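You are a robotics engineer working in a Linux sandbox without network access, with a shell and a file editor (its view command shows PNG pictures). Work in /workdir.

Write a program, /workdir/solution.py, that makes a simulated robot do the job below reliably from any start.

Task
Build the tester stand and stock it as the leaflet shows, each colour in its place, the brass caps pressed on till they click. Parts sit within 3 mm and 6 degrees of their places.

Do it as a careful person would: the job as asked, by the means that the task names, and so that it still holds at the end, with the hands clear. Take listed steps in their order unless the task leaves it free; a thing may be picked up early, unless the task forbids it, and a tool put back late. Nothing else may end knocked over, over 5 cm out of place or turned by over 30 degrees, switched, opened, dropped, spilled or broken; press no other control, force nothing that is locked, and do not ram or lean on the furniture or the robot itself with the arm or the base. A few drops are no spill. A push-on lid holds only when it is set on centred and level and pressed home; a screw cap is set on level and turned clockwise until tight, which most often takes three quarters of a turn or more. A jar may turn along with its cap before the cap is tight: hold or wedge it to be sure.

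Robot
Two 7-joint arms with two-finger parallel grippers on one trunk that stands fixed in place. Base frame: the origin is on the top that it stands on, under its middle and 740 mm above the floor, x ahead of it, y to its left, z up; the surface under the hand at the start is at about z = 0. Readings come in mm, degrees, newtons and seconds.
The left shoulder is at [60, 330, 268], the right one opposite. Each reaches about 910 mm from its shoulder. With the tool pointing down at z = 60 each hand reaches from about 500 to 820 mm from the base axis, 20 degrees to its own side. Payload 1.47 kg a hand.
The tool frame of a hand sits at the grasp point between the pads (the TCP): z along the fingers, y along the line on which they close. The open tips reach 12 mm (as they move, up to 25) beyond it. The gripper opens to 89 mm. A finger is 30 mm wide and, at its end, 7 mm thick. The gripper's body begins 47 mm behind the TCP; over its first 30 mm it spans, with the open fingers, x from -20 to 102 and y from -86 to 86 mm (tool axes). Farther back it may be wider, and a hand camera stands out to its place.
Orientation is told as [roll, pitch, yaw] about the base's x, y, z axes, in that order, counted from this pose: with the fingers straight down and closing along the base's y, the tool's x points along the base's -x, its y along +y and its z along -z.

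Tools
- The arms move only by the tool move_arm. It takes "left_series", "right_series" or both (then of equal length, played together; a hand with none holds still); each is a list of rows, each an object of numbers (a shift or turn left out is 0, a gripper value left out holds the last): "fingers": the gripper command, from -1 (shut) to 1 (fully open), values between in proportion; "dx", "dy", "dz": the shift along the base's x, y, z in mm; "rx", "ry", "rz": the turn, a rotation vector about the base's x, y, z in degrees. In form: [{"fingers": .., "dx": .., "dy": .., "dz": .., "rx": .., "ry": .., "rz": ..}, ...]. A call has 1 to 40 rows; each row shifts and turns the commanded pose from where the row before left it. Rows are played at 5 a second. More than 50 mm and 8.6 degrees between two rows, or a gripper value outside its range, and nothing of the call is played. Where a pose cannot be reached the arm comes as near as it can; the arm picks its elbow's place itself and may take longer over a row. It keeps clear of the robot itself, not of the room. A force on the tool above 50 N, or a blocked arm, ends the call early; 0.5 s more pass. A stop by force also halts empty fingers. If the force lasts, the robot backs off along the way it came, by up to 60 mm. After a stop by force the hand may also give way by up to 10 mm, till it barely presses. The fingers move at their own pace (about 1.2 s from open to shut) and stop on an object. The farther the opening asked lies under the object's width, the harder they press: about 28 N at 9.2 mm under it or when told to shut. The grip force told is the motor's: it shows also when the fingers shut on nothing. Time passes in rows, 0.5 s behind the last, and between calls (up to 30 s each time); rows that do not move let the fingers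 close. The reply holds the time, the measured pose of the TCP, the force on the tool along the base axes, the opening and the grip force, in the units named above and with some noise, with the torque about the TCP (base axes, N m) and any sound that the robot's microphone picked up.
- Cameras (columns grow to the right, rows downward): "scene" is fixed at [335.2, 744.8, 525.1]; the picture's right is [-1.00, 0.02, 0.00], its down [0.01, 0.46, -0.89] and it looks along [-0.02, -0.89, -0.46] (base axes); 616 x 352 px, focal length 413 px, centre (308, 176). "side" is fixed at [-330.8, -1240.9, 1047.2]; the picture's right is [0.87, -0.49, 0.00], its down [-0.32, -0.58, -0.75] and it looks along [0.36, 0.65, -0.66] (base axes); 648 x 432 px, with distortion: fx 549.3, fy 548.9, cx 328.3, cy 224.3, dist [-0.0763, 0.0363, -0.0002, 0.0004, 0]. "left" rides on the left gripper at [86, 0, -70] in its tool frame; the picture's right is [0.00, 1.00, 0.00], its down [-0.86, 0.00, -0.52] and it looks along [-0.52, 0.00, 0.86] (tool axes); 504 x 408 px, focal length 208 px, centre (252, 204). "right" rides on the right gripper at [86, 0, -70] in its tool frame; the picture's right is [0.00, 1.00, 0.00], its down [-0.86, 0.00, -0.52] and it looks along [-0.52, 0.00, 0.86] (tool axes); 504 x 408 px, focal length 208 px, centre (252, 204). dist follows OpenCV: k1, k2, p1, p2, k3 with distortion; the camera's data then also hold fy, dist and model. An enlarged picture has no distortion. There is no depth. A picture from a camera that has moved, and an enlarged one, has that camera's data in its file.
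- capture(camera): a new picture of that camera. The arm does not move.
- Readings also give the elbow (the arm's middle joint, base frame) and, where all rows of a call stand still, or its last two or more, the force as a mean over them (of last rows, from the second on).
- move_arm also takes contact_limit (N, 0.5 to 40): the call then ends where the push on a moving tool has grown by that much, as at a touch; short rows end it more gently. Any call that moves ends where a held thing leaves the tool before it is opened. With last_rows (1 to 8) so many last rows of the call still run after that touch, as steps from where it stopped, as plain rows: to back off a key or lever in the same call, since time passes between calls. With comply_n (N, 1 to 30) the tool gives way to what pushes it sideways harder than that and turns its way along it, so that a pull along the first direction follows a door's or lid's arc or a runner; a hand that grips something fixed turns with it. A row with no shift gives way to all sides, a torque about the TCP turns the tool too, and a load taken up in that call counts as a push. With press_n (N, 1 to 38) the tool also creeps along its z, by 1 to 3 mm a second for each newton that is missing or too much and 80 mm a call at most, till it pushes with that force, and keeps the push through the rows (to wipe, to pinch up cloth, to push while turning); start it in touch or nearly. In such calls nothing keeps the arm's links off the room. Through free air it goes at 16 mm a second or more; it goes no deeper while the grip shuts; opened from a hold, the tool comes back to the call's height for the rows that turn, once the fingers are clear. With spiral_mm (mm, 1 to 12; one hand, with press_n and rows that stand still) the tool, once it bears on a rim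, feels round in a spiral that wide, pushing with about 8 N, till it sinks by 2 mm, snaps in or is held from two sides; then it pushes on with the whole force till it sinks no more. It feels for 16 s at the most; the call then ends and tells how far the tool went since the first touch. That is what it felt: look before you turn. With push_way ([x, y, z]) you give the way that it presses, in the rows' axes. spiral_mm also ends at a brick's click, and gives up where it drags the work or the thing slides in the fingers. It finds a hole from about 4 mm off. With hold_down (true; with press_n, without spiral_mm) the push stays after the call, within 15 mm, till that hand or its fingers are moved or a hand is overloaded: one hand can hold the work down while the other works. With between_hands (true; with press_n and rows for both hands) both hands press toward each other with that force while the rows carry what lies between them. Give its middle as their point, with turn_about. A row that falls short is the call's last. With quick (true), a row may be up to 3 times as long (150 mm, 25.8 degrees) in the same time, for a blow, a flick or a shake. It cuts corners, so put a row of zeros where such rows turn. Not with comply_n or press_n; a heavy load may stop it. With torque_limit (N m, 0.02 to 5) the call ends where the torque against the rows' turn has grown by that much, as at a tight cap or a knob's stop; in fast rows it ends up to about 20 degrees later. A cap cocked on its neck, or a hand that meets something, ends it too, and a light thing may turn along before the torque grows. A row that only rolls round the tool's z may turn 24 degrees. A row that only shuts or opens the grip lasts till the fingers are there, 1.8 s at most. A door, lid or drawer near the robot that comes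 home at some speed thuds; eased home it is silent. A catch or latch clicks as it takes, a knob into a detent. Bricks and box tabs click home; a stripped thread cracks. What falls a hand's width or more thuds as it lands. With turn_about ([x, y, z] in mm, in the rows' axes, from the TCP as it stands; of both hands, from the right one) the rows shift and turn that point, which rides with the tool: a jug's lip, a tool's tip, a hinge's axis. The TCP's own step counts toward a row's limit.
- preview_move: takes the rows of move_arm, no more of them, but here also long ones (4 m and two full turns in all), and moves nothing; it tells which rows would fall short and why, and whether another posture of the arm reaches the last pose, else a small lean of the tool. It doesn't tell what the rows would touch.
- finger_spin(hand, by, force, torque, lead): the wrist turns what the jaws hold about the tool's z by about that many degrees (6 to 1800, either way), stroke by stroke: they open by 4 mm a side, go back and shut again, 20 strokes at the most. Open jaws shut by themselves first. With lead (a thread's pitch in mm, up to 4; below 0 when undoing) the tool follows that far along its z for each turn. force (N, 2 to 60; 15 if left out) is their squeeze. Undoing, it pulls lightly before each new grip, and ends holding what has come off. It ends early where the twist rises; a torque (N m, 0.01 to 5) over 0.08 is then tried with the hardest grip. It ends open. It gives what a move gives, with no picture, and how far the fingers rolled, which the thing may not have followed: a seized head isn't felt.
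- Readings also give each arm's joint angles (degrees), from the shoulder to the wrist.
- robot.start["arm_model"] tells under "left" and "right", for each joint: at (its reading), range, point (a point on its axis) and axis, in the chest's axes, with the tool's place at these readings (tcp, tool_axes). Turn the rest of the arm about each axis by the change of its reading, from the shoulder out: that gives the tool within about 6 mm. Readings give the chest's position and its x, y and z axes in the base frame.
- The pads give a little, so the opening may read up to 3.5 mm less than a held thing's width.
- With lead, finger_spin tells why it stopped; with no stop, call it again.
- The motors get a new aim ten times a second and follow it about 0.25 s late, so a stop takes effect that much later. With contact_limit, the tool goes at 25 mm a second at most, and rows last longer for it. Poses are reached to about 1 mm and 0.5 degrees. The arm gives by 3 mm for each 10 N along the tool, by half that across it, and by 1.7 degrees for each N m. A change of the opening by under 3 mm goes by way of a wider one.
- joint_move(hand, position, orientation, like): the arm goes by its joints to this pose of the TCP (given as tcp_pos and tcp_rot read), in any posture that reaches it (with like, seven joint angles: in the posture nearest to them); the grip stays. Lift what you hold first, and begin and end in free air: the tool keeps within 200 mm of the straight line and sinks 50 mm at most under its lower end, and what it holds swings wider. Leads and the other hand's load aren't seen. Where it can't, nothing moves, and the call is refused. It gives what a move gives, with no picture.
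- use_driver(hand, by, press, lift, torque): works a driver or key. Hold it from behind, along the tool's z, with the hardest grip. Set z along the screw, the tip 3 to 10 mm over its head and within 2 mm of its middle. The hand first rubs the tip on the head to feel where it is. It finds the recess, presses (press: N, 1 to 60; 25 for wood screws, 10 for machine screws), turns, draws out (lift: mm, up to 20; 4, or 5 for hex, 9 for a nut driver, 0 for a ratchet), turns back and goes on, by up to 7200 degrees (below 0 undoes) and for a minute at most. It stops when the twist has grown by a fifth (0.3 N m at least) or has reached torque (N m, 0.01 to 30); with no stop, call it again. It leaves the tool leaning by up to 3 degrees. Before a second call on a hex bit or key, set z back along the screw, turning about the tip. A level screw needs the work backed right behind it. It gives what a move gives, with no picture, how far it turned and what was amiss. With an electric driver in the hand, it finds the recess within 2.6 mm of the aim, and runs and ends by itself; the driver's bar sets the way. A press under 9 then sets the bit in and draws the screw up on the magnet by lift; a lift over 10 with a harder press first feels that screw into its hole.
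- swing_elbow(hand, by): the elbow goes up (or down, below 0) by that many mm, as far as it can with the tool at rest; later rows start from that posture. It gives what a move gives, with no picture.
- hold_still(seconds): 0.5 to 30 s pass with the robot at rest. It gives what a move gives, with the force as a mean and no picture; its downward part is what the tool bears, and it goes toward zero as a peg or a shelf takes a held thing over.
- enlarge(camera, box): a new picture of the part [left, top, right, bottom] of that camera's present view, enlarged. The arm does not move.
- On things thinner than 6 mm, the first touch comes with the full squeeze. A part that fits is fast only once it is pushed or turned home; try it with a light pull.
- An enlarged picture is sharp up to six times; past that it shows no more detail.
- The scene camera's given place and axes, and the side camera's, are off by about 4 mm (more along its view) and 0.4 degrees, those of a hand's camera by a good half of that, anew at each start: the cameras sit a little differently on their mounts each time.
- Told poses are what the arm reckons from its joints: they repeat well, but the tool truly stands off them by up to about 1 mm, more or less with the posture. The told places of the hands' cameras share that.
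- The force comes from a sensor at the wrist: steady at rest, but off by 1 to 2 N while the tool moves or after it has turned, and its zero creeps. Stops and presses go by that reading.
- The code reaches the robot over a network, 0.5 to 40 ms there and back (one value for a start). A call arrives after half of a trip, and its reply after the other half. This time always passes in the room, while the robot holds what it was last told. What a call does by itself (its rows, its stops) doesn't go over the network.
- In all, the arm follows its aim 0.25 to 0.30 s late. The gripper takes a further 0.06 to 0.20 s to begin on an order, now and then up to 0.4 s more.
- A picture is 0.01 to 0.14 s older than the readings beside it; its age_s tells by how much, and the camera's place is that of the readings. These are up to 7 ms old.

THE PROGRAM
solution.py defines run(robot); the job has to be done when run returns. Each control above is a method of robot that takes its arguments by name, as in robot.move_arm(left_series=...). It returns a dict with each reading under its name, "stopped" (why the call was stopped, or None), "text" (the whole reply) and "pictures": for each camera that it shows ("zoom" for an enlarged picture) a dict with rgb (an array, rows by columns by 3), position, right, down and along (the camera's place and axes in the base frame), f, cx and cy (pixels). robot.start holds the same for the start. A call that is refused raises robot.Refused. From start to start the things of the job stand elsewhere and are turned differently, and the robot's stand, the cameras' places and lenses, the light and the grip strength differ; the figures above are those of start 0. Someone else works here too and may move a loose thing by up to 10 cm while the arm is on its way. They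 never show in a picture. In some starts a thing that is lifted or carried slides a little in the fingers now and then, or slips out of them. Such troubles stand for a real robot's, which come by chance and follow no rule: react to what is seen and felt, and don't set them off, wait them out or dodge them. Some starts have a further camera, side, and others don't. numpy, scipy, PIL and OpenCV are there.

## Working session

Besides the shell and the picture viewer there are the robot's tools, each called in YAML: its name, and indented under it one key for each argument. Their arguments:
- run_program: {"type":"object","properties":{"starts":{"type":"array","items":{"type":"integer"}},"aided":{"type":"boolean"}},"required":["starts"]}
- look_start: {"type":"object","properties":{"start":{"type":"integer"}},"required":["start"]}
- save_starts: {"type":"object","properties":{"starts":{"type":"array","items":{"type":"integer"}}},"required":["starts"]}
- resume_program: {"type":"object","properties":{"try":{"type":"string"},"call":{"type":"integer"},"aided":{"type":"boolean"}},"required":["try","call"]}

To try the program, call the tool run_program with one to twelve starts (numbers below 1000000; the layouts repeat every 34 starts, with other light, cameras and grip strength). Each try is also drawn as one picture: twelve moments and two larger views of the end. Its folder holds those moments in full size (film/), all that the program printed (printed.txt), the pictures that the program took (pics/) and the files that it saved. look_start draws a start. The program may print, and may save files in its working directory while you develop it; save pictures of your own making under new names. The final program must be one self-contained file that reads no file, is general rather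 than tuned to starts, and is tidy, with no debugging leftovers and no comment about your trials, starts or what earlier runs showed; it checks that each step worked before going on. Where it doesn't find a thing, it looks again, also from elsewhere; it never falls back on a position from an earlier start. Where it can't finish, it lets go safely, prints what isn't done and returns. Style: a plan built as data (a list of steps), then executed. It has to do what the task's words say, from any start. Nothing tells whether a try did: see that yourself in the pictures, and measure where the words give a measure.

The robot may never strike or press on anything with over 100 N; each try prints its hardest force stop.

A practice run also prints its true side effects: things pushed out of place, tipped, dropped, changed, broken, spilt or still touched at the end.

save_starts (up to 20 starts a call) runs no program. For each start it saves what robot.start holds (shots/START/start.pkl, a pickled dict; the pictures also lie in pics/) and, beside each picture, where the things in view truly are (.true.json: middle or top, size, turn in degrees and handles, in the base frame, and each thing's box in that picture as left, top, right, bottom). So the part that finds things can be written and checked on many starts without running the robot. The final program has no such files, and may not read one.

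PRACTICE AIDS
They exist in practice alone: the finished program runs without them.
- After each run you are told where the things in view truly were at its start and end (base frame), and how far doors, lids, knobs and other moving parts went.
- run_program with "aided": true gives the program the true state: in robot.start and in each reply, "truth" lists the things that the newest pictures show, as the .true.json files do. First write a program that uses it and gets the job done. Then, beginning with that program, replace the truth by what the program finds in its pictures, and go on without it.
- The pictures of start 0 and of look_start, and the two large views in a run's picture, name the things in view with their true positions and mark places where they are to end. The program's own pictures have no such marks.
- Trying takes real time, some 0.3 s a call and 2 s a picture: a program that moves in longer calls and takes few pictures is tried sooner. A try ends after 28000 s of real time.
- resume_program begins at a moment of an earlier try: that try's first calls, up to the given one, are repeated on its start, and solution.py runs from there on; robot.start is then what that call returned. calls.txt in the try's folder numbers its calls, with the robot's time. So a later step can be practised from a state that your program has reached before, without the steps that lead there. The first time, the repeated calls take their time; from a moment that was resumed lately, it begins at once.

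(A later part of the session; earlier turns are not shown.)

```bash
cd /workdir && cat src/a_geom.py src/b_arm.py src/c_parts.py
```

```text
"""Builds the tester stand and stocks it as its leaflet shows.

The hand cameras find every part by fitting a model of it to their pictures. A planner
picks hand, grasp and posture, each part is measured in the fingers before it goes in,
and each step is checked by sight before the next one begins. Units: mm, degrees, N.
"""
import contextlib
import itertools
import re
from collections import namedtuple

import cv2
import numpy as np
from scipy.sparse.csgraph import dijkstra
from scipy.spatial.transform import Rotation

# ---------------------------------------------------------------- poses

AHEAD, UP = np.array([1.0, 0.0, 0.0]), np.array([0.0, 0.0, 1.0])


def pose(place=(0, 0, 0), axes=None):
    T = np.eye(4)
    T[:3, 3] = place
    if axes is not None:
        T[:3, :3] = axes
    return T


def shift(x=0.0, y=0.0, z=0.0):
    return pose((x, y, z))


def turn(x=0.0, y=0.0, z=0.0):
    """The turn given by a rotation vector in degrees."""
    return pose(axes=Rotation.from_rotvec([x, y, z], degrees=True).as_matrix())


def inverse(T):
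    return pose(-T[:3, :3].T @ T[:3, 3], T[:3, :3].T)


def apply(T, points):
    """Points carried by a pose, or by each of a stack of poses."""
    moved = np.asarray(points, float) @ np.swapaxes(T[..., :3, :3], -1, -2)
    return moved + (T[:3, 3] if T.ndim == 2 else T[..., None, :3, 3])


def rotvec(axes):
    return Rotation.from_matrix(axes[:3, :3]).as_rotvec(degrees=True)


def gap(A, B):
    """Distance and angle between two poses."""
    return (np.linalg.norm(A[:3, 3] - B[:3, 3]),
            np.linalg.norm(rotvec(A[:3, :3] @ B[:3, :3].T)))


def unit(v):
    return v / (np.linalg.norm(v, axis=-1, keepdims=True) + 1e-12)


def angle(a, b):
    return np.degrees(np.arccos(np.clip(unit(a) @ unit(b), -1, 1)))


def heading(v):
    return np.degrees(np.arctan2(v[1], v[0]))


def yaw_of(T):
    """The turn about z that comes nearest to this pose's."""
    return heading((T[0, 0] + T[1, 1], T[1, 0] - T[0, 1]))


def twisted(T, twists):
    """T moved by each twist (shift, then rotation vector) along its own axes."""
    twists = np.atleast_2d(twists)
    moves = np.tile(np.eye(4), (len(twists), 1, 1))
    moves[:, :3, :3] = Rotation.from_rotvec(twists[:, 3:], degrees=True).as_matrix()
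    moves[:, :3, 3] = twists[:, :3]
    return T @ moves


def first(options):
    """The first of the options that is not None, or None."""
    return next(filter(None, options), None)


def ramp(values, low, high):
    return np.clip((values - low) / (high - low), 0, 1)


def lattice(*axes):
    return np.array(list(itertools.product(*axes)), float)


def span(half, step):
    n = int(round(half / step))
    return np.arange(-n, n + 1) * step


# ---------------------------------------------------------------- solids

Solid = namedtuple("Solid", "pose half round")


def block(size, middle=(0, 0, 0)):
    return Solid(shift(*middle), np.array(size) / 2.0, False)


def rod(diameter, low, high):
    half = np.array([diameter, diameter, high - low]) / 2.0
    return Solid(shift(z=(low + high) / 2.0), half, True)


def placed(T, solids):
    return [s._replace(pose=T @ s.pose) for s in solids]


def solid_distance(solid, points):
    local = np.abs((points - solid.pose[:3, 3]) @ solid.pose[:3, :3])
    if solid.round:
        out = np.stack([np.hypot(local[..., 0], local[..., 1]), local[..., 2]], -1) - solid.half[1:]
    else:
        out = local - solid.half
    return np.linalg.norm(np.maximum(out, 0), axis=-1) + np.minimum(out.max(-1), 0)


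def room(balls, solids, far=60.0):
    """Least distance between each set of balls (..., n, 4) and the solids, up to `far`."""
    flat = balls.reshape(-1, 4)
    best = np.full(len(flat), far)
    reach = flat[:, 3] + far
    for solid in solids:
        extent = np.abs(solid.pose[:3, :3]) @ solid.half
        near = np.flatnonzero(np.abs(flat[:, 2] - solid.pose[2, 3]) < extent[2] + reach)
        for k in (1, 0):
            near = near[np.abs(flat[near, k] - solid.pose[k, 3]) < extent[k] + reach[near]]
        if len(near):
            found = solid_distance(solid, flat[near, :3]) - flat[near, 3]
            best[near] = np.minimum(best[near], found)
    return best.reshape(balls.shape[:-1]).min(-1)


def ball_room(a, b):
    """Least distance between two sets of balls, for each of a stack."""
    squares = ((a[..., :3] ** 2).sum(-1)[..., :, None] + (b[..., :3] ** 2).sum(-1)[..., None, :]
               - 2 * a[..., :3] @ np.swapaxes(b[..., :3], -1, -2))
    apart = np.sqrt(np.maximum(squares, 0)) - a[..., :, None, 3] - b[..., None, :, 3]
    return apart.min((-1, -2))


def carried(T, balls):
    centres = apply(T, balls[:, :3])
    return np.concatenate([centres, np.broadcast_to(balls[:, 3:], centres.shape[:-1] + (1,))], -1)


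def balls_of(solids, step=16.0):
    """Balls that stand in for the solids in a test for collisions."""
    out = []
    for s in solids:
        radius = min(s.half.min(), 15.0 if s.round else 5.0)
        inner = s.half - radius
        axes = [np.linspace(-h, h, int(np.ceil(2 * h / step)) + 1) for h in inner]
        centres = lattice(*axes)
        if s.round:
            centres[:, :2] = unit(centres[:, :2]) * inner[0]
        out.append(np.c_[apply(s.pose, centres), np.full(len(centres), radius)])
    return np.vstack(out)


def entry(eye, ways, solid, slack=0.0):
    """Where each ray from the eye enters the solid, in lengths of its way; inf if it misses."""
    start = (eye - solid.pose[:3, 3]) @ solid.pose[:3, :3]
    way = ways @ solid.pose[:3, :3] + 1e-9
    half = solid.half - slack
    a, b = (-half - start) / way, (half - start) / way
    enter, leave = np.minimum(a, b), np.maximum(a, b)
    if solid.round:
        square = way[..., 0] ** 2 + way[..., 1] ** 2
        middle = -(way[..., :2] @ start[:2]) / square
        root = np.sqrt(np.maximum(middle ** 2 - (start[:2] @ start[:2] - half[0] ** 2) / square, 0))
        enter[..., 0], leave[..., 0] = middle - root, middle + root
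    enter = np.maximum(np.maximum(enter[..., 0], enter[..., 1]), np.maximum(enter[..., 2], 0))
    return np.where(enter < np.minimum(np.minimum(leave[..., 0], leave[..., 1]), leave[..., 2]), enter, np.inf)


# ---------------------------------------------------------------- the robot's body

HANDS = ("left", "right")
SIDE = {"left": 1.0, "right": -1.0}
SHOULDER = {hand: np.array([60.0, 330.0 * SIDE[hand], 267.9]) for hand in HANDS}
SENSE = {"left": np.array([-1.0, 1, -1, 1, -1, 1, -1]), "right": np.ones(7)}
LIMITS = np.array([[-175, 175], [-116, 118], [-175, 175], [-3, 181],
                   [-175, 175], [8, 178], [-175, 175]], float)
UPPER_ARM, FOREARM, WRIST = np.array([[52.5, 0, 293], [-77.5, 0, 342.5], [-76, 0, 246.8]])
FLANGE = np.diag([-1.0, -1.0, 1.0])
DOWN = pose(axes=np.diag([-1.0, 1.0, -1.0]))
CAMERA_TILT = 31.1
MOUNT = shift(85.6, 0, -70.4) @ turn(y=-CAMERA_TILT) @ turn(z=90)
OPEN = 88.8
PARKED = np.array([-30.0, -10, 0, 65, 0, 80, 0])

# The camera mast, the feet of the arms and the table top.
MAST = [rod(92, 0, 88), block((180, 52, 16), (-17, 0, 92)), block((130, 100, 150), (-135, 0, 780)),
        *placed(shift(-3, 0, 95) @ turn(y=-15), [rod(38, 0, 640)])]
FEET = [solid for hand in HANDS for solid in placed(
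    shift(*SHOULDER[hand][:2]), [rod(130, 0, 12), block((50, 60, 50), (-65, 0, 35))])]
TABLE = block((4000, 4000, 200), (0, 0, -100))

# Balls (x, y, z, radius) that fill the links of the right arm; the left is its mirror image.
LINK_BALLS = [np.array(link, float) for link in (
    [(0, 0, -235, 52), (0, 0, -175, 48), (0, 0, -115, 48), (0, 0, -55, 48), (0, 0, 0, 48)],
    [(0, 65, 0, 48), (0, 68, 55, 48), (0, 65, 110, 50), (0, 0, 110, 50), (0, 0, 175, 48)],
    [(-40, 0, -70, 46), (0, 10, 0, 46)],
    [(0, -50, 0, 46), (-40, -55, 45, 44), (-77, -30, 80, 46), (-77, 0, 110, 44), (-77, 0, 170, 44)],
    [(0, 0, -130, 42), (0, -30, -80, 38), (0, -60, -35, 35), (0, -55, 0, 40)],
    [(0, 0, 0, 44), (-40, 0, 0, 44), (-76, 0, -15, 42), (-76, 0, 45, 40), (-76, 0, 85, 38)])]
PALM_BALLS = np.array(
    [(x, y, -57, 11) for x in (-11, 5, 21) for y in (-40, -20, 0, 20, 40)]
    + [(x, y, z, r) for x, z, r in ((5, -78, 28), (3, -104, 32), (0, -132, 36)) for y in (-25, 0, 25)]
    + [(-46, y, z, 11) for y in (-9, 9) for z in (-91, -109)]
    + [(50, 0, -113, 8), (68, 0, -102, 8), (92, -8, -83, 20), (92, 8, -83, 20)], float)


def tip_reach(width):
    """How far the finger tips reach beyond the TCP at this opening."""
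    return np.sqrt(54.73 ** 2 - (width / 2 - 9.4) ** 2) - 30.04


def knuckle(width):
    """y and z of the outermost point of a finger's linkage."""
    return 46 + 0.37 * width, -41 - 0.3 * width


def finger_balls(width):
    tip, (y, z) = tip_reach(width), knuckle(width)
    inner = width / 2
    one = [(x, inner + 3, tip - back, 3) for x in (-12.5, -4, 4, 12.5) for back in (3, 12, 24, 37)]
    one += [(x, inner + 8, tip - back, 5) for x in (-4, 4) for back in (15, 25, 35)]
    one += [(x, inner + 10, tip - 46, 8) for x in (-7, 7)]
    one += [(0, (inner + 14 + y) / 2, (tip - 46 + z) / 2, 9), (0, y, z, 9)]
    one = np.array(one, float)
    return np.vstack([one, one * [1, -1, 1, 1]])


def hand_balls(width):
    return np.vstack([finger_balls(width), PALM_BALLS])


def hand_solids(width):
    """The parts of a hand that hide things from its own camera, with a little to spare."""
    tip, (y, z) = tip_reach(width), knuckle(width)
    out = [block((64, 104, 105), (1, 0, -98))]
    for s in (-1, 1):
        start, end = np.array([0, s * (width / 2 + 11), tip - 46]), np.array([0, s * y, z])
        slope = np.degrees(np.arctan2(end[2] - start[2], end[1] - start[1]))
        link = block((18, np.linalg.norm(end - start) + 18, 24))
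        out += [block((33.5, 8, 44), (0, s * (width / 2 + 3), tip - 20.6)),
                block((19, 9, 36), (0, s * (width / 2 + 10), tip - 26)),
                block((31, 20, 36), (0, s * (width / 2 + 10), tip - 55)),
                link._replace(pose=pose((start + end) / 2) @ turn(x=slope))]
    return out


def _about(axis, radians):
    c, s = np.cos(radians), np.sin(radians)
    i, j = (0, 1) if axis == 2 else (2, 0)
    R = np.zeros(np.shape(radians) + (3, 3))
    R[..., axis, axis] = 1
    R[..., i, i], R[..., i, j], R[..., j, i], R[..., j, j] = c, -s, s, c
    return R


def link_poses(hand, joints):
    """Poses of the six links and of the tool, for one posture or a stack of them."""
    radians = np.radians(np.asarray(joints, float) * SENSE[hand])
    steps = {2: UPPER_ARM, 5: WRIST, 3: FOREARM}
    axes, place, out = np.eye(3), SHOULDER[hand], []
    for k in range(7):
        axes = axes @ _about(1 if k % 2 else 2, radians[..., k])
        if k - 1 in (3, 5):
            place = place + out[-1][..., :3, :3] @ steps[k - 1]
        elif k == 2:
            place = place + axes @ steps[k]
        T = np.zeros(radians.shape[:-1] + (4, 4))
        T[..., :3, :3], T[..., :3, 3], T[..., 3, 3] = axes @ FLANGE if k == 6 else axes, place, 1
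        out.append(T)
    return out


def link_balls(hand, links):
    return [carried(T, balls * [1, -SIDE[hand], 1, 1]) for T, balls in zip(links, LINK_BALLS)]


def postures(hand, tool, step=4.0):
    """The postures that put the tool at this pose, one set for each value of the last joint."""
    last = np.radians(span(172, step))
    sixth = tool[:3, :3] @ FLANGE @ _about(2, -last)
    line = tool[:3, 3] - sixth @ WRIST - SHOULDER[hand]
    upper, fore = np.linalg.norm(UPPER_ARM), np.linalg.norm(FOREARM)
    bend = ((line ** 2).sum(1) - upper ** 2 - fore ** 2) / (2 * upper * fore)
    fourth = (np.arccos(np.clip(bend, -1, 1)) + np.arctan2(UPPER_ARM[0], UPPER_ARM[2])
              - np.arctan2(FOREARM[0], FOREARM[2]))
    folded = UPPER_ARM + _about(1, fourth) @ FOREARM
    slant = np.arctan2(folded[:, 0], folded[:, 2])
    along = unit(line)
    share = (along * sixth[:, :, 1]).sum(1)
    first = unit(sixth[:, :, 1] - share[:, None] * along)
    cosine = -share / (np.tan(fourth - slant) * np.sqrt(1 - share ** 2 + 1e-12))
    valid = (np.abs(bend) < 1) & (np.abs(cosine) < 1)
    sine = np.sqrt(np.clip(1 - cosine ** 2, 0, 1))
    out = []
    for swivel in (1, -1):
        across = cosine[:, None] * first + swivel * sine[:, None] * np.cross(along, first)
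        third = np.stack([across, np.cross(along, across), along], -1) @ _about(1, -slant)
        rest = np.swapaxes(third @ _about(1, fourth), 1, 2) @ sixth
        for s in (1, -1):
            out.append(np.stack([
                np.arctan2(s * third[:, 1, 2], s * third[:, 0, 2]),
                s * np.arccos(np.clip(third[:, 2, 2], -1, 1)),
                np.arctan2(s * third[:, 2, 1], -s * third[:, 2, 0]), fourth,
                np.arctan2(-rest[:, 0, 1], rest[:, 1, 1]),
                np.arctan2(-rest[:, 2, 0], rest[:, 2, 2]), last], 1)[valid])
    joints = np.degrees(np.vstack(out)) * SENSE[hand]
    return joints[joint_slack(joints) > 1.5]


def joint_slack(joints):
    return np.minimum(joints - LIMITS[:, 0], LIMITS[:, 1] - joints).min(-1)


def self_room(links, tool_balls):
    """Room between the far end of an arm and its own column and upper arm."""
    column = np.concatenate(links[:2], -2)
    return np.minimum(ball_room(np.concatenate([links[4], links[5], tool_balls], -2), column),
                      ball_room(tool_balls, np.concatenate([links[2], links[3]], -2)))


def strain(hand, joints):
    """How awkward postures are: elbow low or aside, joints near their ends, arm stretched."""
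    links = link_poses(hand, joints)
    elbow, wrist = (links[k][..., :3, 3] - SHOULDER[hand] for k in (2, 4))
    aside = np.abs((elbow * unit(np.cross(wrist, UP))).sum(-1))
    ends = np.minimum(joints - LIMITS[:, 0], LIMITS[:, 1] - joints)
    return (aside / 120 + np.maximum(60 - elbow[..., 2], 0) / 40
            + (np.maximum(14 - ends, 0) ** 2).sum(-1) / 50
            + (np.abs(joints[..., [0, 2, 4]]) ** 2).sum(-1) / 150 ** 2
            + np.maximum(np.linalg.norm(wrist, axis=-1) - 600, 0) ** 2 / 500)


# ---------------------------------------------------------------- the parts
# A part's frame has z up from the middle of its foot and x along its length. An edge sample
# is a point, a direction and the normals of the two faces that meet there; a paint sample
# is a point and a normal, filed under a tint ("own" stands for the colour of the thing).


def segment(a, b, first, second, step):
    a, b = np.array(a, float), np.array(b, float)
    count = max(1, round(np.linalg.norm(b - a) / step))
    return [(a + (b - a) * (k + 0.5) / count, unit(b - a), first, second) for k in range(count)]


def prism(outline, thickness, step):
    """The edges of an outline (x, z; anticlockwise from the front) drawn out along y."""
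    corners = np.array([(x, 0, z) for x, z in outline], float)
    ahead = np.roll(corners, -1, 0)
    normals, half = unit(np.cross(ahead - corners, [0, -1, 0])), np.array([0, thickness / 2, 0])
    out = []
    for k, (a, b) in enumerate(zip(corners, ahead)):
        out += segment(a - half, a + half, normals[k - 1], normals[k], step)
        for face in (half, -half):
            out += segment(a + face, b + face, normals[k], unit(face), step)
    return out


def slab(length, thickness, low, high, step):
    x = length / 2
    return prism([(-x, low), (x, low), (x, high), (-x, high)], thickness, step)


def spun(edges, *yaws):
    return [np.array(edge) @ turn(z=yaw)[:3, :3].T for yaw in yaws for edge in edges]


def mirrored(half):
    return half + [(-x, z) for x, z in half[::-1]]


def slot(x, y, z, length, width, step, normal=UP):
    corners = [(x + i * length / 2, y + j * width / 2, z) for i, j in ((1, 1), (-1, 1), (-1, -1), (1, -1))]
    return [e for k in range(4) for e in segment(corners[k - 1], corners[k], normal, normal, step)]


def spokes(count):
    angles = np.arange(count) * 2 * np.pi / count
    return np.c_[np.cos(angles), np.sin(angles), np.zeros(count)]


def ring(radius, z, step, x=0.0, y=0.0, faces=(90, 90)):
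    """A level circle; `faces` tells how far the normals that meet there point upward."""
    return [((x, y, z) + radius * out, np.cross(UP, out),
             *(np.cos(rise) * out + np.sin(rise) * UP for rise in np.radians(faces)))
            for out in spokes(round(2 * np.pi * radius / step))]


def flank(profile, step):
    """Samples (radius, z, normal's radial and upward part) along a turned profile."""
    return [(p[0], p[2], way[2], -way[0]) for (r0, z0), (r1, z1) in profile
            for p, way, _, _ in segment((r0, 0, z0), (r1, 0, z1), UP, UP, step)]


def wire(solid):
    """Short strokes (n, 2, 3) along the edges of a solid."""
    x, y, z = solid.half
    edges = np.array(ring(x, -z, 5) + ring(x, z, 5) if solid.round else slab(2 * x, 2 * y, -z, z, 5))
    return apply(solid.pose, edges[:, :1] + edges[:, 1:2] * [[-2.6], [2.6]])


def patch(xs, ys, zs, normal):
    return [(point, normal) for point in lattice(xs, ys, zs)]


def band(radius, heights, count=8):
    return [(radius * out + z * UP, out) for out in spokes(count) for z in heights]


def both_faces(xs, thickness, zs):
    return [p for s in (1, -1) for p in patch(xs, [s * thickness / 2], zs, (0, s, 0))]


# The jaws close along the part's y (across = 0) or x (across = 90) on `width`, `x` from its
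# middle. The fingers go down to the height `tip`; slanted, they go `reach` past the middle.
Grip = namedtuple("Grip", "across width x tip reach cost")


class Kind:
    """The shape, the look and the handling of one kind of thing."""

    def __init__(self, name, solids, edges, paint, flanks=(), turns=(0, 180), lying=(), grips=(), holes=()):
        self.name, self.solids, self.holes, self.turns, self.grips = name, solids, holes, turns, grips
        self.strokes = np.vstack([wire(solid) for solid in (*solids, *holes)])
        self.edges, self.flanks = np.array(edges, float), np.array(flanks, float).reshape(-1, 4)
        self.paint = {tint: np.array(samples, float) for tint, samples in paint.items()}
        self.round = bool(len(flanks))
        self.corners = np.vstack([apply(s.pose, s.half * (
            np.vstack([spokes(12) + UP, spokes(12) - UP]) if s.round else lattice(*[(-1, 1)] * 3)))
            for s in solids])
        self.middle = (self.corners.min(0) + self.corners.max(0)) / 2
        self.radius = np.linalg.norm(self.corners - self.middle, axis=1).max()
        self.rests = [np.eye(4)] + [turn(*way) for way in lying]
        self.flip = pose(self.middle) @ turn(y=180) @ pose(-self.middle)
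        self.balls = balls_of(solids, 16 if grips else 100)

    def depth(self, points):
        """How deep each point (in the part's frame) lies in its material; below 0 outside."""
        inside = -np.min([solid_distance(solid, points) for solid in self.solids], 0)
        for hole in self.holes:
            inside = np.minimum(inside, solid_distance(hole, points))
        return inside

    def outline(self, eyes, skip=1):
        """Edge points and directions for each eye (in the part's frame), and which face it."""
        points, ways, *normals = np.swapaxes(self.edges[::skip], 0, 1)
        facing = np.maximum(*(eyes @ n.T - (n * points).sum(1) for n in normals)) > 0
        points, ways = (np.broadcast_to(a, (len(eyes),) + a.shape) for a in (points, ways))
        radius, z, outward, upward = self.flanks[::skip].T
        cosine = ((radius - upward * (eyes[:, 2:] - z) / outward)
                  / (np.hypot(eyes[:, :1], eyes[:, 1:2]) + 1e-6))
        for side in (1, -1) if self.round else ():
            around = np.arctan2(eyes[:, 1:2], eyes[:, :1]) + side * np.arccos(np.clip(cosine, -1, 1))
            c, s = np.cos(around), np.sin(around)
            points = np.hstack([points, np.stack([radius * c, radius * s, z + 0 * c], -1)])
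            ways = np.hstack([ways, np.stack([-upward * c, -upward * s, outward + 0 * c], -1)])
            facing = np.hstack([facing, np.abs(cosine) < 0.9])
        return points, ways, facing


COLUMNS = (-93, -31, 31, 93)
COLOURS = ("purple", "pink", "green", "yellow")
ON_SIDE, ON_END, UPSIDE_DOWN = (90, 0, 0), (0, 90, 0), (180, 0, 0)

BASE = Kind(
    "base", [block((300, 172, 26), (0, 0, 13))],
    slot(0, 0, 26, 300, 172, 6)
    + [e for x in COLUMNS for e in ring(20.65, 26, 4, x, -32) + slot(x, -72, 26, 43.2, 5.3, 4)]
    + [e for s in (1, -1) for e in slot(132 * s, 26, 26, 13, 51, 4) + slot(110 * s, 70, 26, 17, 17, 4)],
    {"wood": patch((-140, -62, 0, 62, 140), (-60, 10, 78), [26], UP)},
    turns=(0,),
    holes=[s for x in COLUMNS for s in (*placed(shift(x, -32), [rod(41.3, 10, 26)]), block((43, 5, 16), (x, -72, 18)))]
    + [s for k in (1, -1) for s in (block((13, 51, 16), (132 * k, 26, 18)), block((17, 17, 16), (110 * k, 70, 18)))])
CHEEK = Kind(
    "cheek", [block((50, 12, 60), (0, 0, 30)), block((22, 12, 20), (0, 0, 70))],
    prism(mirrored([(25, 1.5), (25, 60), (11, 60), (11, 78.9)]), 12, 2.5) + slot(0, 0, 80.1, 19.8, 9.8, 2.5),
    {"wood": both_faces((-18, 0, 18), 12, (20, 50)) + patch((-18, 18), [0], [60], UP)},
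    lying=[ON_SIDE, ON_END], grips=[Grip(90, 50, 0, 30, 4.5, 0), Grip(0, 12, 0, 40, 16, 1.5)])
SHELF = Kind(
    "shelf", [block((290, 50, 20), (0, 0, 10))],
    slot(0, 0, 20, 290, 50, 5) + slab(290, 50, 0, 20, 14)
    + [e for x in COLUMNS for e in ring(15.5, 20, 3.5, x)]
    + [e for s in (1, -1) for z, normal in ((20, UP), (0, -UP)) for e in slot(132 * s, 0, z, 13, 23, 3, normal)],
    {"wood": [p for z, normal in ((20, UP), (0, -UP)) for p in patch((-118, -62, 0, 62, 118), (-18, 0, 18), [z], normal)]
     + both_faces((-100, 0, 100), 50, [10])},
    lying=[ON_END, ON_SIDE, UPSIDE_DOWN], grips=[Grip(0, 50, x, 3, 16, abs(x) / 40) for x in (0, -62, 62)],
    holes=[s for x in COLUMNS for s in placed(shift(x), [rod(31, 5, 20)])] + [block((13, 23, 20), (x, 0, 10)) for x in (-132, 132)])
BOTTLE = Kind(
    "serum bottle", [rod(30, 0, 57), rod(20, 57, 79), rod(9.4, 79, 96)],
    ring(15, 2.4, 3, faces=(-90, 0)) + ring(15.1, 17.3, 3, faces=(0, 0)) + ring(15.2, 50, 3, faces=(0, 0))
    + ring(9.6, 77.9, 2.5, faces=(30, 90)) + ring(4.6, 93.3, 2.5, faces=(10, 60)),
    {"own": band(15, (20, 47)), "dark": band(10, (66, 75), 5) + patch((-6, 6), (-6, 6), [79], UP)
     + patch([0], [0], (90, 94), UP)},
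    flank([((15.1, 3), (15.1, 54)), ((10.5, 64), (10.5, 77)), ((4.95, 80), (4.95, 92))], 3),
    turns=range(0, 360, 10), lying=[ON_SIDE],
    grips=[Grip(0, 30, 0, 32, 12, 0), Grip(0, 30, 0, 20, 12, 0.3), Grip(0, 30, 0, 30, 5, 1), Grip(0, 20.5, 0, 62, 6, 2)])
JAR = Kind(
    "cream jar", [rod(40, 0, 40)],
    ring(20, 2.2, 3.5, faces=(-90, 0)) + ring(20.1, 15.1, 3, faces=(0, 0))
    + ring(20.2, 38.8, 3, faces=(0, 45)) + ring(18.8, 40.3, 2.5, faces=(45, 90)),
    {"own": band(20, (26, 35), 10) + patch((-12, 0, 12), (-12, 0, 12), [40], UP)},
    flank([((20.1, 3), (20.1, 38))], 3),
    turns=range(0, 360, 10), lying=[ON_SIDE, UPSIDE_DOWN],
    grips=[Grip(0, 40, 0, 20, 17, 0), Grip(0, 40, 0, 27, 6, 0.7)])
PLATE = Kind(
    "name plate", [block((42, 4, 34), (0, 0, 17))], slab(42, 4, 1.2, 34, 2),
    {"own": both_faces(span(14, 4.7), 4, (6, 9, 12)) + both_faces((-17, 0, 17), 4, (18, 31.5))
     + patch((-15, -5, 5, 15), [0], [34], UP)
     + [p for s in (1, -1) for p in patch([21 * s], [0], (4, 12, 20, 28), (s, 0, 0))]},
    lying=[ON_SIDE], grips=[Grip(90, 42, 0, 18.5, 1, 0), Grip(0, 4, 0, 19, 16, 3)])
POST = Kind(
    "forked post",
    [block((16, 16, 170), (0, 0, 85))] + [block((16, 5.4, 52), (0, y, 196)) for y in (-5.3, 5.3)],
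    spun(prism(mirrored([(8, 1.5), (8, 221.6), (2.5, 221.6), (2.5, 170)]), 16, 3), 90),
    {"brown": band(8, (40, 90, 140, 165), 4)},
    lying=[ON_SIDE, ON_END],
    grips=[Grip(across, 16, 0, tip, 6.5, cost) for across in (0, 90) for tip, cost in ((170, 0), (115, 0.5))])
SIGN = Kind(
    "header sign", [block((256, 4, 38), (0, 0, 33)), block((202, 4, 14), (0, 0, 7))],
    prism(mirrored([(101, 1.2), (101, 15.2), (128, 15.2), (128, 52)]), 4, 3),
    {"green": both_faces((-115, -90, -70, 70, 90, 115), 4, (25, 45)) + patch(span(100, 40), [0], [52], UP)},
    lying=[ON_SIDE], grips=[Grip(0, 4, -36, 22, 16, 0), Grip(0, 4, 0, 22, 16, 1)])
CAP = Kind(
    "brass cap", [block((23.2, 23.2, 13), (0, 0, 6.5))],
    spun([e for x, z, face in ((11.45, 0.25, -UP), (11.45, 10.6, AHEAD), (11.05, 12.85, UP))
          for e in segment((x, -x, z), (x, x, z), AHEAD, face, 2.5)]
         + segment((11.45, 11.45, 0), (11.45, 11.45, 10.6), AHEAD, np.cross(UP, AHEAD), 2.5), 0, 90, 180, 270)
    + slot(0, 0, 0, 17.6, 17.6, 1.2, -UP),
    {"brass": [p for z, normal in ((13, UP), (0, -UP)) for p in patch((-7, 0, 7), (-7, 0, 7), [z], normal)]
     + band(11.6, [6], 4)},
    turns=range(0, 360, 90), lying=[ON_SIDE, UPSIDE_DOWN], grips=[Grip(0, 23.2, 0, 2.5, 9.5, 0)])

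# Where the rack holds its parts, and the size of each holder.
RACK_PLACES = ([(CHEEK, shift(x, 30, 9), (60, 21, 8)) for x in (-105, -20)]
               + [(PLATE, shift(x, 88, 9) @ turn(z=90), (52, 13, 8)) for x in (-120, -65, -10, 45)]
               + [(POST, shift(115, y, 9) @ turn(z=90), (26, 26, 24)) for y in (85, 30)]
               + [(SIGN, shift(0, -25, 9), (212, 13, 10))])
RACK = Kind(
    "rack", [block((300, 240, 9), (0, 0, 4.5))]
    + [s for _, T, size in RACK_PLACES for s in placed(T, [block(size, (0, 0, size[2] / 2))])],
    slot(0, 0, 9, 300, 240, 6),
    {"wood": patch(span(130, 65), (-100, -60, 0, 65), [9], UP),
     "green": [(point + (0, -25, 9), normal) for point, normal in SIGN.paint["green"]]},
    turns=(0,),
    holes=[s for _, T, (x, y, z) in RACK_PLACES for s in placed(T, [block((x - 8, y - 8, z), (0, 0, z / 2))])])
BOARD = Kind("board", [block((250, 230, 9), (0, 0, 4.5))], slot(0, 0, 9, 250, 230, 6),
             {"wood": patch(span(110, 55), span(100, 50), [9], UP)})

# The leaflet leans back; its plan view shows the colours of the four columns as discs.
PAGE = turn(x=55)
PAGE_RULES = [((-210, 0), (210, 0)), ((-210, 0), (-210, 297)), ((210, 0), (210, 297))]
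DISCS = apply(PAGE, [(x, 29, 4) for x in (88, 113, 138, 163)])
LEAFLET = Kind(
    "leaflet", placed(PAGE, [block((424, 295, 8), (0, 150.3, 0))]) + [block((424, 110, 130), (0, 150, 65))],
    [np.array(e) @ PAGE[:3, :3].T for e in slot(127, 41, 4, 121, 64, 5) + [
        e for a, b in PAGE_RULES for e in segment((*a, 4), (*b, 4), UP, UP, 10)]],
    {"wood": np.array(patch((73, 100, 125, 150, 178), (18, 41, 60), [4], UP)) @ PAGE[:3, :3].T}, turns=(0,))


class Socket:
    """A hole that holds a part of one kind; `seat` is that part's pose on the holder."""

    def __init__(self, kind, holder, seat):
        self.kind, self.holder, self.seat = kind, holder, seat

    def pose(self):
        return None if self.holder.pose is None else self.holder.pose @ self.seat


class Thing:
    """One thing on the table. `pose` is None while its place is not known."""

    def __init__(self, kind, colour=None):
        self.kind, self.colour = kind, colour
        self.pose = self.socket = self.lost_at = None
        self.doubtful, self.misses = False, 0

    def __str__(self):
        return f"{self.colour} {self.kind.name}" if self.colour else self.kind.name

    def hue(self):
        return self.colour or next(iter(self.kind.paint)).replace("brass", "yellow")

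    def solids(self):
        return placed(self.pose, self.kind.solids)

    def middle(self):
        return apply(self.pose, self.kind.middle)

    def corners(self):
        return apply(self.pose, self.kind.corners)

    def upright(self):
        return angle(self.pose[:3, 2], UP) < 10

    def lose(self):
        self.lost_at = self.middle() if self.lost_at is None else self.lost_at
        self.pose, self.socket, self.doubtful = None, None, True


def matched(kind, T, like):
    """Of the poses in which the part looks as it does at T, the one nearest to `like`."""
    twist, step = yaw_of(inverse(T) @ like), 360 / len(kind.turns)
    return T @ turn(z=twist if kind.round else step * round(twist / step))


def lowest(kind, poses):
    return apply(poses, kind.corners)[..., 2].min(-1)


def alike(kind, T):
    """All poses in which the part looks as it does at T."""
    if kind.round and abs(T[2, 2]) < 0.999:
        level = unit(np.cross(UP, T[:3, 2]))
        T = pose(T[:3, 3], np.c_[np.cross(level, T[:3, 2]), level, T[:3, 2]])
    return [T @ turn(z=twist) for twist in kind.turns]


def laid(kind, rest):
    """The pose in which the part lies as `rest` says, with its middle over the origin."""
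    return pose([*-apply(rest, kind.middle)[:2], -lowest(kind, rest)]) @ rest


def rest_of(kind, T):
    """The nearest attitude in which the part lies on one of its six sides."""
    sides = [turn(*way) for way in ((0, 0, 0), (180, 0, 0), (90, 0, 0), (-90, 0, 0), (0, 90, 0), (0, -90, 0))]
    return max(sides, key=lambda rest: rest[2, :3] @ alike(kind, T)[0][2, :3])


def lies_flat(kind, T):
    """Whether the part is a thin one that lies on its face."""
    return kind.solids[0].half[1] < 3 and abs(T[2, 1]) > 0.7
```

run_program:
  starts: [37]

```text
start 37: the program ran to its end; ended at 923 s after 570 calls; force stops 0; side effects: none; picture: runs/030_start37/film.png
truly, at the start (base frame, mm): tester stand base middle [222.0, -107.0, 13.0], turned -95.0 degrees; shelf cheek middle [211.0, -392.0, 49.0], turned -94.0 degrees; forked post middle [430.0, -407.0, 120.0], turned -94.0 degrees; shelf cheek middle [296.0, -398.0, 49.0], turned -94.0 degrees; forked post middle [434.0, -352.0, 120.0], turned -94.0 degrees; bottle shelf middle [215.0, -515.0, 19.0], turned -5.0 degrees; header sign middle [312.0, -454.0, 35.0], turned -4.0 degrees; purple serum tester middle [155.0, 196.0, 57.0], turned 149.0 degrees; purple cream tester middle [34.0, 167.0, 20.0], turned -25.0 degrees; purple name plate middle [310.0, -340.0, 26.0], turned -94.0 degrees; pink serum tester middle [418.0, 354.0, 15.0], turned -179.0 degrees; pink cream tester middle [377.0, -111.0, 20.0], turned -4.0 degrees; pink name plate middle [200.0, -333.0, 26.0], turned -94.0 degrees; green serum tester middle [438.0, -185.0, 48.0], turned 104.0 degrees; green cream tester middle [243.0, 174.0, 29.0], turned 143.0 degrees; green name plate middle [365.0, -344.0, 26.0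], turned -94.0 degrees
truly, at the end (base frame, mm): tester stand base middle [222.0, -107.0, 13.0], turned -95.0 degrees; shelf cheek middle [237.0, -241.0, 50.0], turned 85.0 degrees; forked post middle [282.0, -223.0, 121.0], turned 85.0 degrees; shelf cheek middle [260.0, 22.0, 50.0], turned 85.0 degrees; forked post middle [302.0, -3.0, 121.0], turned 85.0 degrees; bottle shelf middle [249.0, -110.0, 80.0], turned 85.0 degrees; header sign middle [293.0, -112.0, 192.0], turned 85.0 degrees; purple serum tester middle [257.0, -18.0, 123.0], turned 174.0 degrees; purple cream tester middle [198.0, -11.0, 30.0], turned 179.0 degrees; purple name plate middle [159.0, -8.0, 27.0], turned -95.0 degrees; pink serum tester middle [252.0, -79.0, 123.0], turned -94.0 degrees; pink cream tester middle [194.0, -73.0, 30.0], turned -179.0 degrees; pink name plate middle [153.0, -70.0, 27.0], turned 85.0 degrees; green serum tester middle [246.0, -141.0, 123.0], turned -144.0 degrees; green cream tester middle [187.0, -135.0, 30.0], turned -36.0 degrees; green name plate middle [148.0, -132.0, 27.0], turned -95.0 degrees
The stand is built and stocked.
```

```bash
cd /workdir && cat src/d_vision.py
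```

```text
# ---------------------------------------------------------------- seeing

# For each tint: its hue, how far that may be off, and the saturation from which it counts.
TINTS = {"purple": (269, 27, 0.2), "pink": (344, 17, 0.22), "green": (124, 42, 0.18),
         "yellow": (44, 10, 0.55), "brass": (43, 10, 0.62), "wood": (33, 13, 0.3), "brown": (22, 16, 0.3)}
OPPONENT = np.array([[0.33, 0.34, 0.33], [0.8, -0.8, 0], [0.35, 0.35, -0.7]], np.float32)
DEPTH_CELL, FAR = 3, 1e4


def colour_cast(pictures):
    """The colour that grey things have in these pictures."""
    pixels = np.vstack([p[::4, ::4].reshape(-1, 3) for p in pictures]).astype(np.float32) + 1
    pixels = pixels[(pixels.min(1) > 0.72 * pixels.max(1)) & (pixels.min(1) > 45) & (pixels.max(1) < 245)]
    return np.median(pixels / pixels.mean(1, keepdims=True), 0) if len(pixels) > 100 else np.ones(3, np.float32)


class View:
    """A picture from an arm's camera, with the parts of the robot that are in its way."""

    def __init__(self, picture, arm, blinds):
        self.arm, self.told, self.blinds = arm, arm.tool @ MOUNT, blinds
        self.load = arm.load.solids() if arm.load else []
        self.f, self.centre = picture["f"], np.array([picture["cx"], picture["cy"]]) - 0.5
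        self.rgb = np.asarray(picture["rgb"])
        self.size = np.array(self.rgb.shape[1::-1])
        self.maps = {}

    def camera(self):
        return self.told @ self.arm.mount

    def pixels(self, points):
        """Where points given in the camera's frame appear."""
        return self.centre + self.f * points[..., :2] / np.maximum(points[..., 2:], 1.0)

    def rays(self, pixels):
        return np.concatenate([(pixels - self.centre) / self.f, np.ones(pixels.shape[:-1] + (1,))], -1)

    def smooth(self):
        if "smooth" not in self.maps:
            self.maps["smooth"] = cv2.GaussianBlur(self.rgb.astype(np.float32), (0, 0), 0.7) @ OPPONENT.T
        return self.maps["smooth"]

    def grain(self, blur):
        """For each pixel, the doubled direction of the edges near it; near 1 long on a clear edge."""
        if blur not in self.maps:
            image = cv2.GaussianBlur(self.smooth(), (0, 0), 0.45 * blur)
            dx, dy = (cv2.Sobel(image, -1, *order) * (np.hypot(0.9, 0.45 * blur) / 3.2)
                      for order in ((1, 0), (0, 1)))
            xx, yy, xy = ((a * b).sum(-1) for a, b in ((dx, dx), (dy, dy), (dx, dy)))
            power = xx + yy + (0.16 * image[..., 0] + 4) ** 2
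            self.maps[blur] = cv2.GaussianBlur(np.dstack([(xx - yy) / power, 2 * xy / power]), (0, 0), 0.5 * blur)
        return self.maps[blur]

    def tint(self, name):
        """How well each pixel matches a tint, from 0 to 1."""
        if "hsv" not in self.maps:
            balanced = cv2.GaussianBlur(self.rgb.astype(np.float32), (0, 0), 0.8) / self.arm.cast
            self.maps["hsv"] = cv2.split(cv2.cvtColor(balanced.astype(np.float32), cv2.COLOR_RGB2HSV))
        if name not in self.maps:
            hue, saturation, value = self.maps["hsv"]
            light = value / np.percentile(value[::8, ::8], 70)
            if name == "dark":
                self.maps[name] = ramp(light, 0.6, 0.35)
            else:
                middle, width, least = TINTS[name]
                off = np.abs((hue - middle + 180) % 360 - 180)
                self.maps[name] = (ramp(off, 1.4 * width, 0.7 * width) * ramp(value, 14, 28)
                                   * ramp(saturation, least - 0.1, least + 0.08)
                                   * (ramp(light, 0.9, 0.7) if name == "brown" else 1))
        return self.maps[name]

    def depths(self, solids):
        """How far the camera sees in each cell of its picture before one of the solids."""
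        cells = np.ceil(self.size / DEPTH_CELL).astype(int)
        rays = self.rays(np.dstack(np.meshgrid(*map(np.arange, cells))) * DEPTH_CELL + 1.0)
        depth = np.full(cells[::-1], FAR, np.float32)
        for solid in placed(inverse(self.camera()), solids):
            corners = apply(solid.pose, solid.half * lattice(*[(-1, 1)] * 3))
            if corners[:, 2].max() > 10:
                spots = self.pixels(corners) / DEPTH_CELL
                (u0, v0), (u1, v1) = np.clip([spots.min(0) - 1, spots.max(0) + 2], 0, cells).astype(int)
                if u1 > u0 and v1 > v0:
                    depth[v0:v1, u0:u1] = np.minimum(depth[v0:v1, u0:u1], entry(np.zeros(3), rays[v0:v1, u0:u1], solid))
        return depth


class Sight:
    """A view of one thing among the solids that may hide it."""

    def __init__(self, view, solids):
        if "blinds" not in view.maps:
            view.maps["blinds"] = cv2.erode(view.depths(view.blinds), np.ones((3, 3), np.uint8))
        self.view, self.depth = view, np.minimum(view.maps["blinds"], view.depths(solids))
        self.free = np.ones(view.size[::-1], bool)

    def blank(self, solids, strokes):
        """Leaves out what other things account for: where these solids are, and these edges."""
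        view = self.view
        self.depth[cv2.dilate(np.uint8(view.depths(solids) < FAR), np.ones((3, 3))) > 0] = 0
        strokes = apply(inverse(view.camera()), strokes)
        strokes = strokes[strokes[..., 2].min(1) > 30]
        widths = np.clip(np.round(2.5 * view.f / strokes[:, 0, 2]), 3, 9)
        drawn = np.zeros(self.free.shape, np.uint8)
        for width in np.unique(widths):
            lines = np.round(view.pixels(strokes[widths == width]) * 4).astype(np.int32)
            cv2.polylines(drawn, lines, False, 1, int(width) - 1, shift=2)
        self.free = drawn == 0
        return self

    def scale(self, T):
        """The size of a pixel at this pose."""
        return np.linalg.norm(T[:3, 3] - self.view.told[:3, 3]) / self.view.f

    def spots(self, points):
        """The pixels of points in the camera's frame, and which of them are in plain view."""
        pixels = self.view.pixels(points)
        inside = np.clip(pixels, 2, self.view.size - 3)
        u, v = np.moveaxis((inside + 0.5).astype(int), -1, 0)
        seen = ((pixels[..., 0] == inside[..., 0]) & (pixels[..., 1] == inside[..., 1]) & (points[..., 2] > 20)
                & (points[..., 2] < self.depth[v // DEPTH_CELL, u // DEPTH_CELL] + 3))
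        return (v, u), seen & self.free[v, u]

    def edge_votes(self, kind, poses, coarse):
        """For each pose, the summed likeness of its outline to the picture, and the count."""
        local = inverse(self.view.camera()) @ poses
        eyes = -np.einsum("nji,nj->ni", local[:, :3, :3], local[:, :3, 3])
        skip = max(1, len(kind.edges) // (70 if len(poses) > 1500 else 160))
        points, ways, facing = kind.outline(eyes, skip)
        points, ways = apply(local, points), ways @ np.swapaxes(local[:, :3, :3], 1, 2)
        at, seen = self.spots(points)
        seen &= facing
        du, dv = (ways[..., k] * points[..., 2] - ways[..., 2] * points[..., k] for k in (0, 1))
        distance = np.median(np.linalg.norm(local[:, :3, 3], axis=1))
        grain = self.view.grain(2 ** int(np.clip(np.round(np.log2(coarse * self.view.f / distance)), 0, 4)))[at]
        likeness = (grain[..., 0] * (dv ** 2 - du ** 2) - grain[..., 1] * 2 * du * dv) / (du ** 2 + dv ** 2 + 1e-6)
        return np.array([(likeness * seen).sum(1), seen.sum(1)]) * skip

    def paint_votes(self, samples, tint, poses):
        local = inverse(self.view.camera()) @ poses
        points, normals = apply(local, samples[:, 0]), samples[:, 1] @ np.swapaxes(local[:, :3, :3], 1, 2)
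        at, seen = self.spots(points)
        weight = seen * ramp(-(normals * unit(points)).sum(-1), 0.1, 0.5)
        return np.array([(self.view.tint(tint)[at] * weight).sum(1), weight.sum(1)])

    def matches(self, kind, T, reach):
        """For each visible edge sample: its place, the way across it, and the nearest edges."""
        camera = self.view.camera()
        local = inverse(camera) @ T
        eye = inverse(local)[:3, 3]
        points, ways, facing = (a[0] for a in kind.outline(eye[None]))
        rays = points - eye
        length = np.linalg.norm(rays, axis=1)
        for solid in kind.solids:
            facing = facing & (entry(eye, rays, solid, 0.5) > 1 - 3 / length)
        points, ways = apply(local, points), ways @ local[:3, :3].T
        across = np.cross(unit(points), ways)
        slant = np.linalg.norm(across, axis=1)
        keep = facing & self.spots(points)[1] & (slant > 0.15)
        points, ways, across = points[keep], ways[keep] / slant[keep, None], unit(across[keep])
        if not len(points):
            return None
        pixel = np.median(points[:, 2]) / self.view.f
        step = max(0.7 * pixel, reach / 30)
        offsets = span(reach + 3 * step, step)
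        image = self.view.smooth()
        profile = 0
        for along in span(max(1.5 * pixel, 0.8), max(0.75 * pixel, 0.4)):
            line = (points + along * ways)[:, None] + offsets[:, None] * across[:, None]
            profile = profile + cv2.remap(image, self.view.pixels(line).astype(np.float32), None,
                                          cv2.INTER_LINEAR, borderMode=cv2.BORDER_REPLICATE) / 5
        rise = np.linalg.norm(profile[:, 2:] - profile[:, :-2], axis=-1)
        before, here, after = rise[:, :-2], rise[:, 1:-1], rise[:, 2:]
        contrast = here / (0.045 * profile[:, 2:-2, 0] + 2.5)
        strength = np.where((here > before) & (here >= after), contrast ** 2 / (contrast ** 2 + 1), 0)
        places = offsets[2:-2] + step * np.clip((after - before) / (2 * (2 * here - before - after) + 1e-6), -0.5, 0.5)
        best = np.argsort(-strength / (1 + (places / reach) ** 2), axis=1)[:, :4]
        places, strength = (np.take_along_axis(a, best, 1) for a in (places, strength))
        return Matches(apply(camera, points), across @ camera[:3, :3].T, places, strength,
                       slant[keep], np.full(len(points), pixel))


Matches = namedtuple("Matches", "points across places strength slant pixel")
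Fit = namedtuple("Fit", "kind pose edges paint count")


def paint_share(thing, poses, sights):
    """How well the colours at each pose are those of the thing."""
    total, count = np.stack([
        sum(s.paint_votes(samples, thing.colour if tint == "own" else tint, poses) for s in sights)
        for tint, samples in thing.kind.paint.items()], 1)
    weight = np.minimum(count, 2) + 0.1
    return np.prod(((total + 0.02) / (count + 1)) ** (weight / weight.sum(0)), 0)


def likeness(thing, poses, sights, coarse):
    out = []
    for part in np.array_split(poses, len(poses) // 4000 + 1):
        total, count = sum(s.edge_votes(thing.kind, part, coarse) for s in sights)
        out.append(total / (count + 0.15 * len(thing.kind.edges)) + 0.4 * paint_share(thing, part, sights))
    return np.concatenate(out)


def moved(poses, frames, twists):
    """Each pose moved by a twist along the axes of its frame."""
    return twisted(frames, twists) @ np.linalg.inv(frames) @ poses


def central(kind, poses, axes=None):
    """Frames at the middle of the part, with the given axes or those of the table."""
    frames = np.tile(pose(axes=axes), (len(poses), 1, 1))
    frames[:, :3, 3] = apply(poses, kind.middle[None])[:, 0]
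    return frames


def distinct(kind, poses, scores, apart, most):
    """The best poses, leaving out those that nearly repeat a better one."""
    order = np.argsort(-scores)[:60 * most]
    reach = np.abs(kind.corners - kind.middle).max(0)
    axes = poses[order, :3, :3]
    first = axes[:, :, 0] * (not kind.round)
    marks = np.hstack([apply(poses[order], kind.middle[None])[:, 0], axes[:, :, 2] * reach[2] * 0.7,
                       first * reach[0] * 0.7 if len(kind.turns) == 1 else first * first[:, :1] * reach[0] * 0.5])
    kept, free = [], np.ones(len(order), bool)
    while free.any() and len(kept) < most:
        k = np.argmax(free)
        kept.append(order[k])
        free &= np.linalg.norm(marks - marks[k], axis=1) > apart
    return poses[kept]


def narrow(thing, poses, sights, coarse, sigma, axes, random, most=24):
    """Anneals a cloud of poses toward those that look most like the thing."""
    kind = thing.kind
    while True:
        best = distinct(kind, poses, likeness(thing, poses, sights, coarse), 1.5 * coarse, most)
        if coarse < 1.3:
            return best
        spread = np.minimum(sigma, np.repeat([0.7 * coarse, np.degrees(0.9 * coarse / kind.radius)], 3))
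        poses = np.repeat(best, 40, 0)
        twists = random.normal(size=(len(poses), 6)) * spread
        twists[::40] = 0
        poses = moved(poses, central(kind, poses, axes), twists)
        coarse, most = coarse / 1.6, max(8, int(most / 1.4))


def levers(frame, found):
    """How far each matched sample moves across its edge with each twist of the frame."""
    across = found.across @ frame[:3, :3]
    return np.hstack([across, np.radians(np.cross(apply(inverse(frame), found.points), across))])


def twist_between(frame, start, end):
    change = inverse(frame) @ end @ inverse(start) @ frame
    return np.r_[change[:3, 3], rotvec(change)]


MOUNT_SIGMA = np.array([2.5, 2.5, 3.5, 0.3, 0.3, 0.3])
BLURS = (4.0, 2.5, 1.6, 1.0, 0.6, 0.4)

# A thing's pose starts at `pose` and is held near `expected` by `sigma`, along the axes of `frame`.
Prior = namedtuple("Prior", "thing pose sights expected frame sigma")


def refine(priors, arms=()):
    """Pulls the outlines of things onto the edges seen; also solves for these arms' camera mounts."""
    stiffness = np.concatenate([p.sigma for p in priors] + [MOUNT_SIGMA] * len(arms)) ** -2.0
    poses = [p.pose for p in priors]
    for blur in BLURS[0 if arms else 2 if priors[0].sigma[:3].max() > 1.5 else 3:]:
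        found = [(p, s.view, s.matches(p.thing.kind, T, 3 * blur * max(1, s.scale(T))))
                 for p, T in zip(priors, poses) for s in p.sights]
        found = [item for item in found if item[2]]
        if not found:
            return [Fit(p.thing.kind, T, 0.0, 0.0, 0) for p, T in zip(priors, poses)]
        slopes = np.vstack([np.hstack([levers(p.frame, f) * (p is owner) for p in priors]
                                      + [levers(view.camera(), f) * -int(arm is view.arm) for arm in arms])
                            for owner, view, f in found])
        places, strength, slant, pixel = (np.concatenate([getattr(f, name) for *_, f in found])
                                          for name in ("places", "strength", "slant", "pixel"))
        width = blur * np.maximum(1, 1.3 * pixel)[:, None]
        trust = 0.25 * slant / np.maximum(0.3, 0.6 * pixel) ** 2
        offset = np.concatenate([twist_between(p.frame, p.expected, T) for p, T in zip(priors, poses)]
                                + [twist_between(np.eye(4), np.eye(4), arm.mount) for arm in arms])
        step = np.zeros(len(stiffness))
        for _ in range(5):
            pull = strength * np.exp(-0.5 * ((places - (slopes @ step)[:, None]) / width) ** 2)
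            weight = pull / (pull.sum(1, keepdims=True) + 0.25) * trust[:, None]
            step = np.linalg.solve((slopes.T * weight.sum(1)) @ slopes + np.diag(stiffness),
                                   slopes.T @ (weight * places).sum(1) - stiffness * offset)
        twists = step.reshape(-1, 6)
        poses = [moved(T, p.frame, twist)[0] for p, T, twist in zip(priors, poses, twists)]
        for arm, twist in zip(arms, twists[len(priors):]):
            arm.mount = twisted(arm.mount, twist)[0]
    near = (strength * np.exp(-0.5 * ((places - (slopes @ step)[:, None]) / (1.3 * width)) ** 2)).max(1)
    shares = [slant * np.concatenate([np.full(len(f.points), p is owner) for owner, _, f in found]) for p in priors]
    return [Fit(p.thing.kind, T, near @ share / (share.sum() + 5), paint_share(p.thing, T[None], p.sights)[0],
                share.sum()) for p, T, share in zip(priors, poses, shares)]


def guesses(thing, sights, rest, floors, lean, count, random):
    """Poses that lay a level edge of the thing on an edge that is seen beside its colour.

    The thing is tipped from its rest, so that one of its ends may be raised by about `lean`.
    """
    kind, spots = thing.kind, []
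    for sight in sights:
        view, camera = sight.view, sight.view.camera()
        tint = np.max([view.tint(thing.colour if name == "own" else name) for name in kind.paint
                       if name != "dark"], 0)
        grain = view.grain(1)
        v, u = np.nonzero(sight.free & (cv2.dilate(cv2.blur(tint, (2, 2)), np.ones((5, 5))) > 0.55)
                          & (np.hypot(grain[..., 0], grain[..., 1]) > 0.3))
        normal = np.arctan2(grain[v, u, 1], grain[v, u, 0]) / 2
        pixels = np.c_[u, v]
        rays = [view.rays(p) @ camera[:3, :3].T for p in (pixels, pixels + np.c_[-np.sin(normal), np.cos(normal)])]
        depth = sight.depth[v // DEPTH_CELL, u // DEPTH_CELL]
        found = np.hstack([np.tile(camera[:3, 3], (len(u), 1)), rays[0], np.cross(*rays), depth[:, None]])
        spots.append(found[(rays[0][:, 2] < -0.2) & (camera[2, 3] + depth * rays[0][:, 2] < max(floors) + 8)])
    spots = np.vstack(spots)
    if not len(spots):
        return np.zeros((0, 4, 4))
    tries = 4 * count
    extent = np.ptp(apply(rest, kind.corners), axis=0)
    tips = random.normal(size=(tries, 3)) * np.minimum(np.degrees(lean / extent[[1, 0, 2]]), 30) * [1, 1, 0]
    tips[:, :2] *= random.random((tries, 2)) < lean / 60
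    poses = twisted(np.eye(4), np.c_[0 * tips, tips]) @ rest
    poses[:, 2, 3] = random.choice(floors, tries) - lowest(kind, poses)
    edges = np.array([*kind.edges, *(((r, 0, z), UP, UP, UP) for r, z, _, _ in kind.flanks)])
    edge = edges[random.integers(len(edges), size=tries)] @ np.swapaxes(poses[:, :3, :3], 1, 2)
    level = np.flatnonzero((np.abs(edge[:, 1, 2]) < 0.25) & (edge[:, 2:, 2].max(1) > -0.1))[:count]
    poses, edge = poses[level], edge[level]
    eye, ray, normal = np.swapaxes(spots[random.integers(len(spots), size=len(poses)), :9].reshape(-1, 3, 3), 0, 1)
    target = eye + ray * ((edge[:, 0, 2] + poses[:, 2, 3] - eye[:, 2]) / ray[:, 2])[:, None]
    yaw = heading(normal.T) + random.choice((-90, 90), len(poses)) - heading(edge[:, 1].T)
    spin = twisted(np.eye(4), np.outer(yaw, [0, 0, 0, 0, 0, 1]))
    poses = spin @ poses
    poses[:, :2, 3] = (target - (spin[:, :3, :3] @ edge[:, 0, :, None])[..., 0])[:, :2]
    return poses
```

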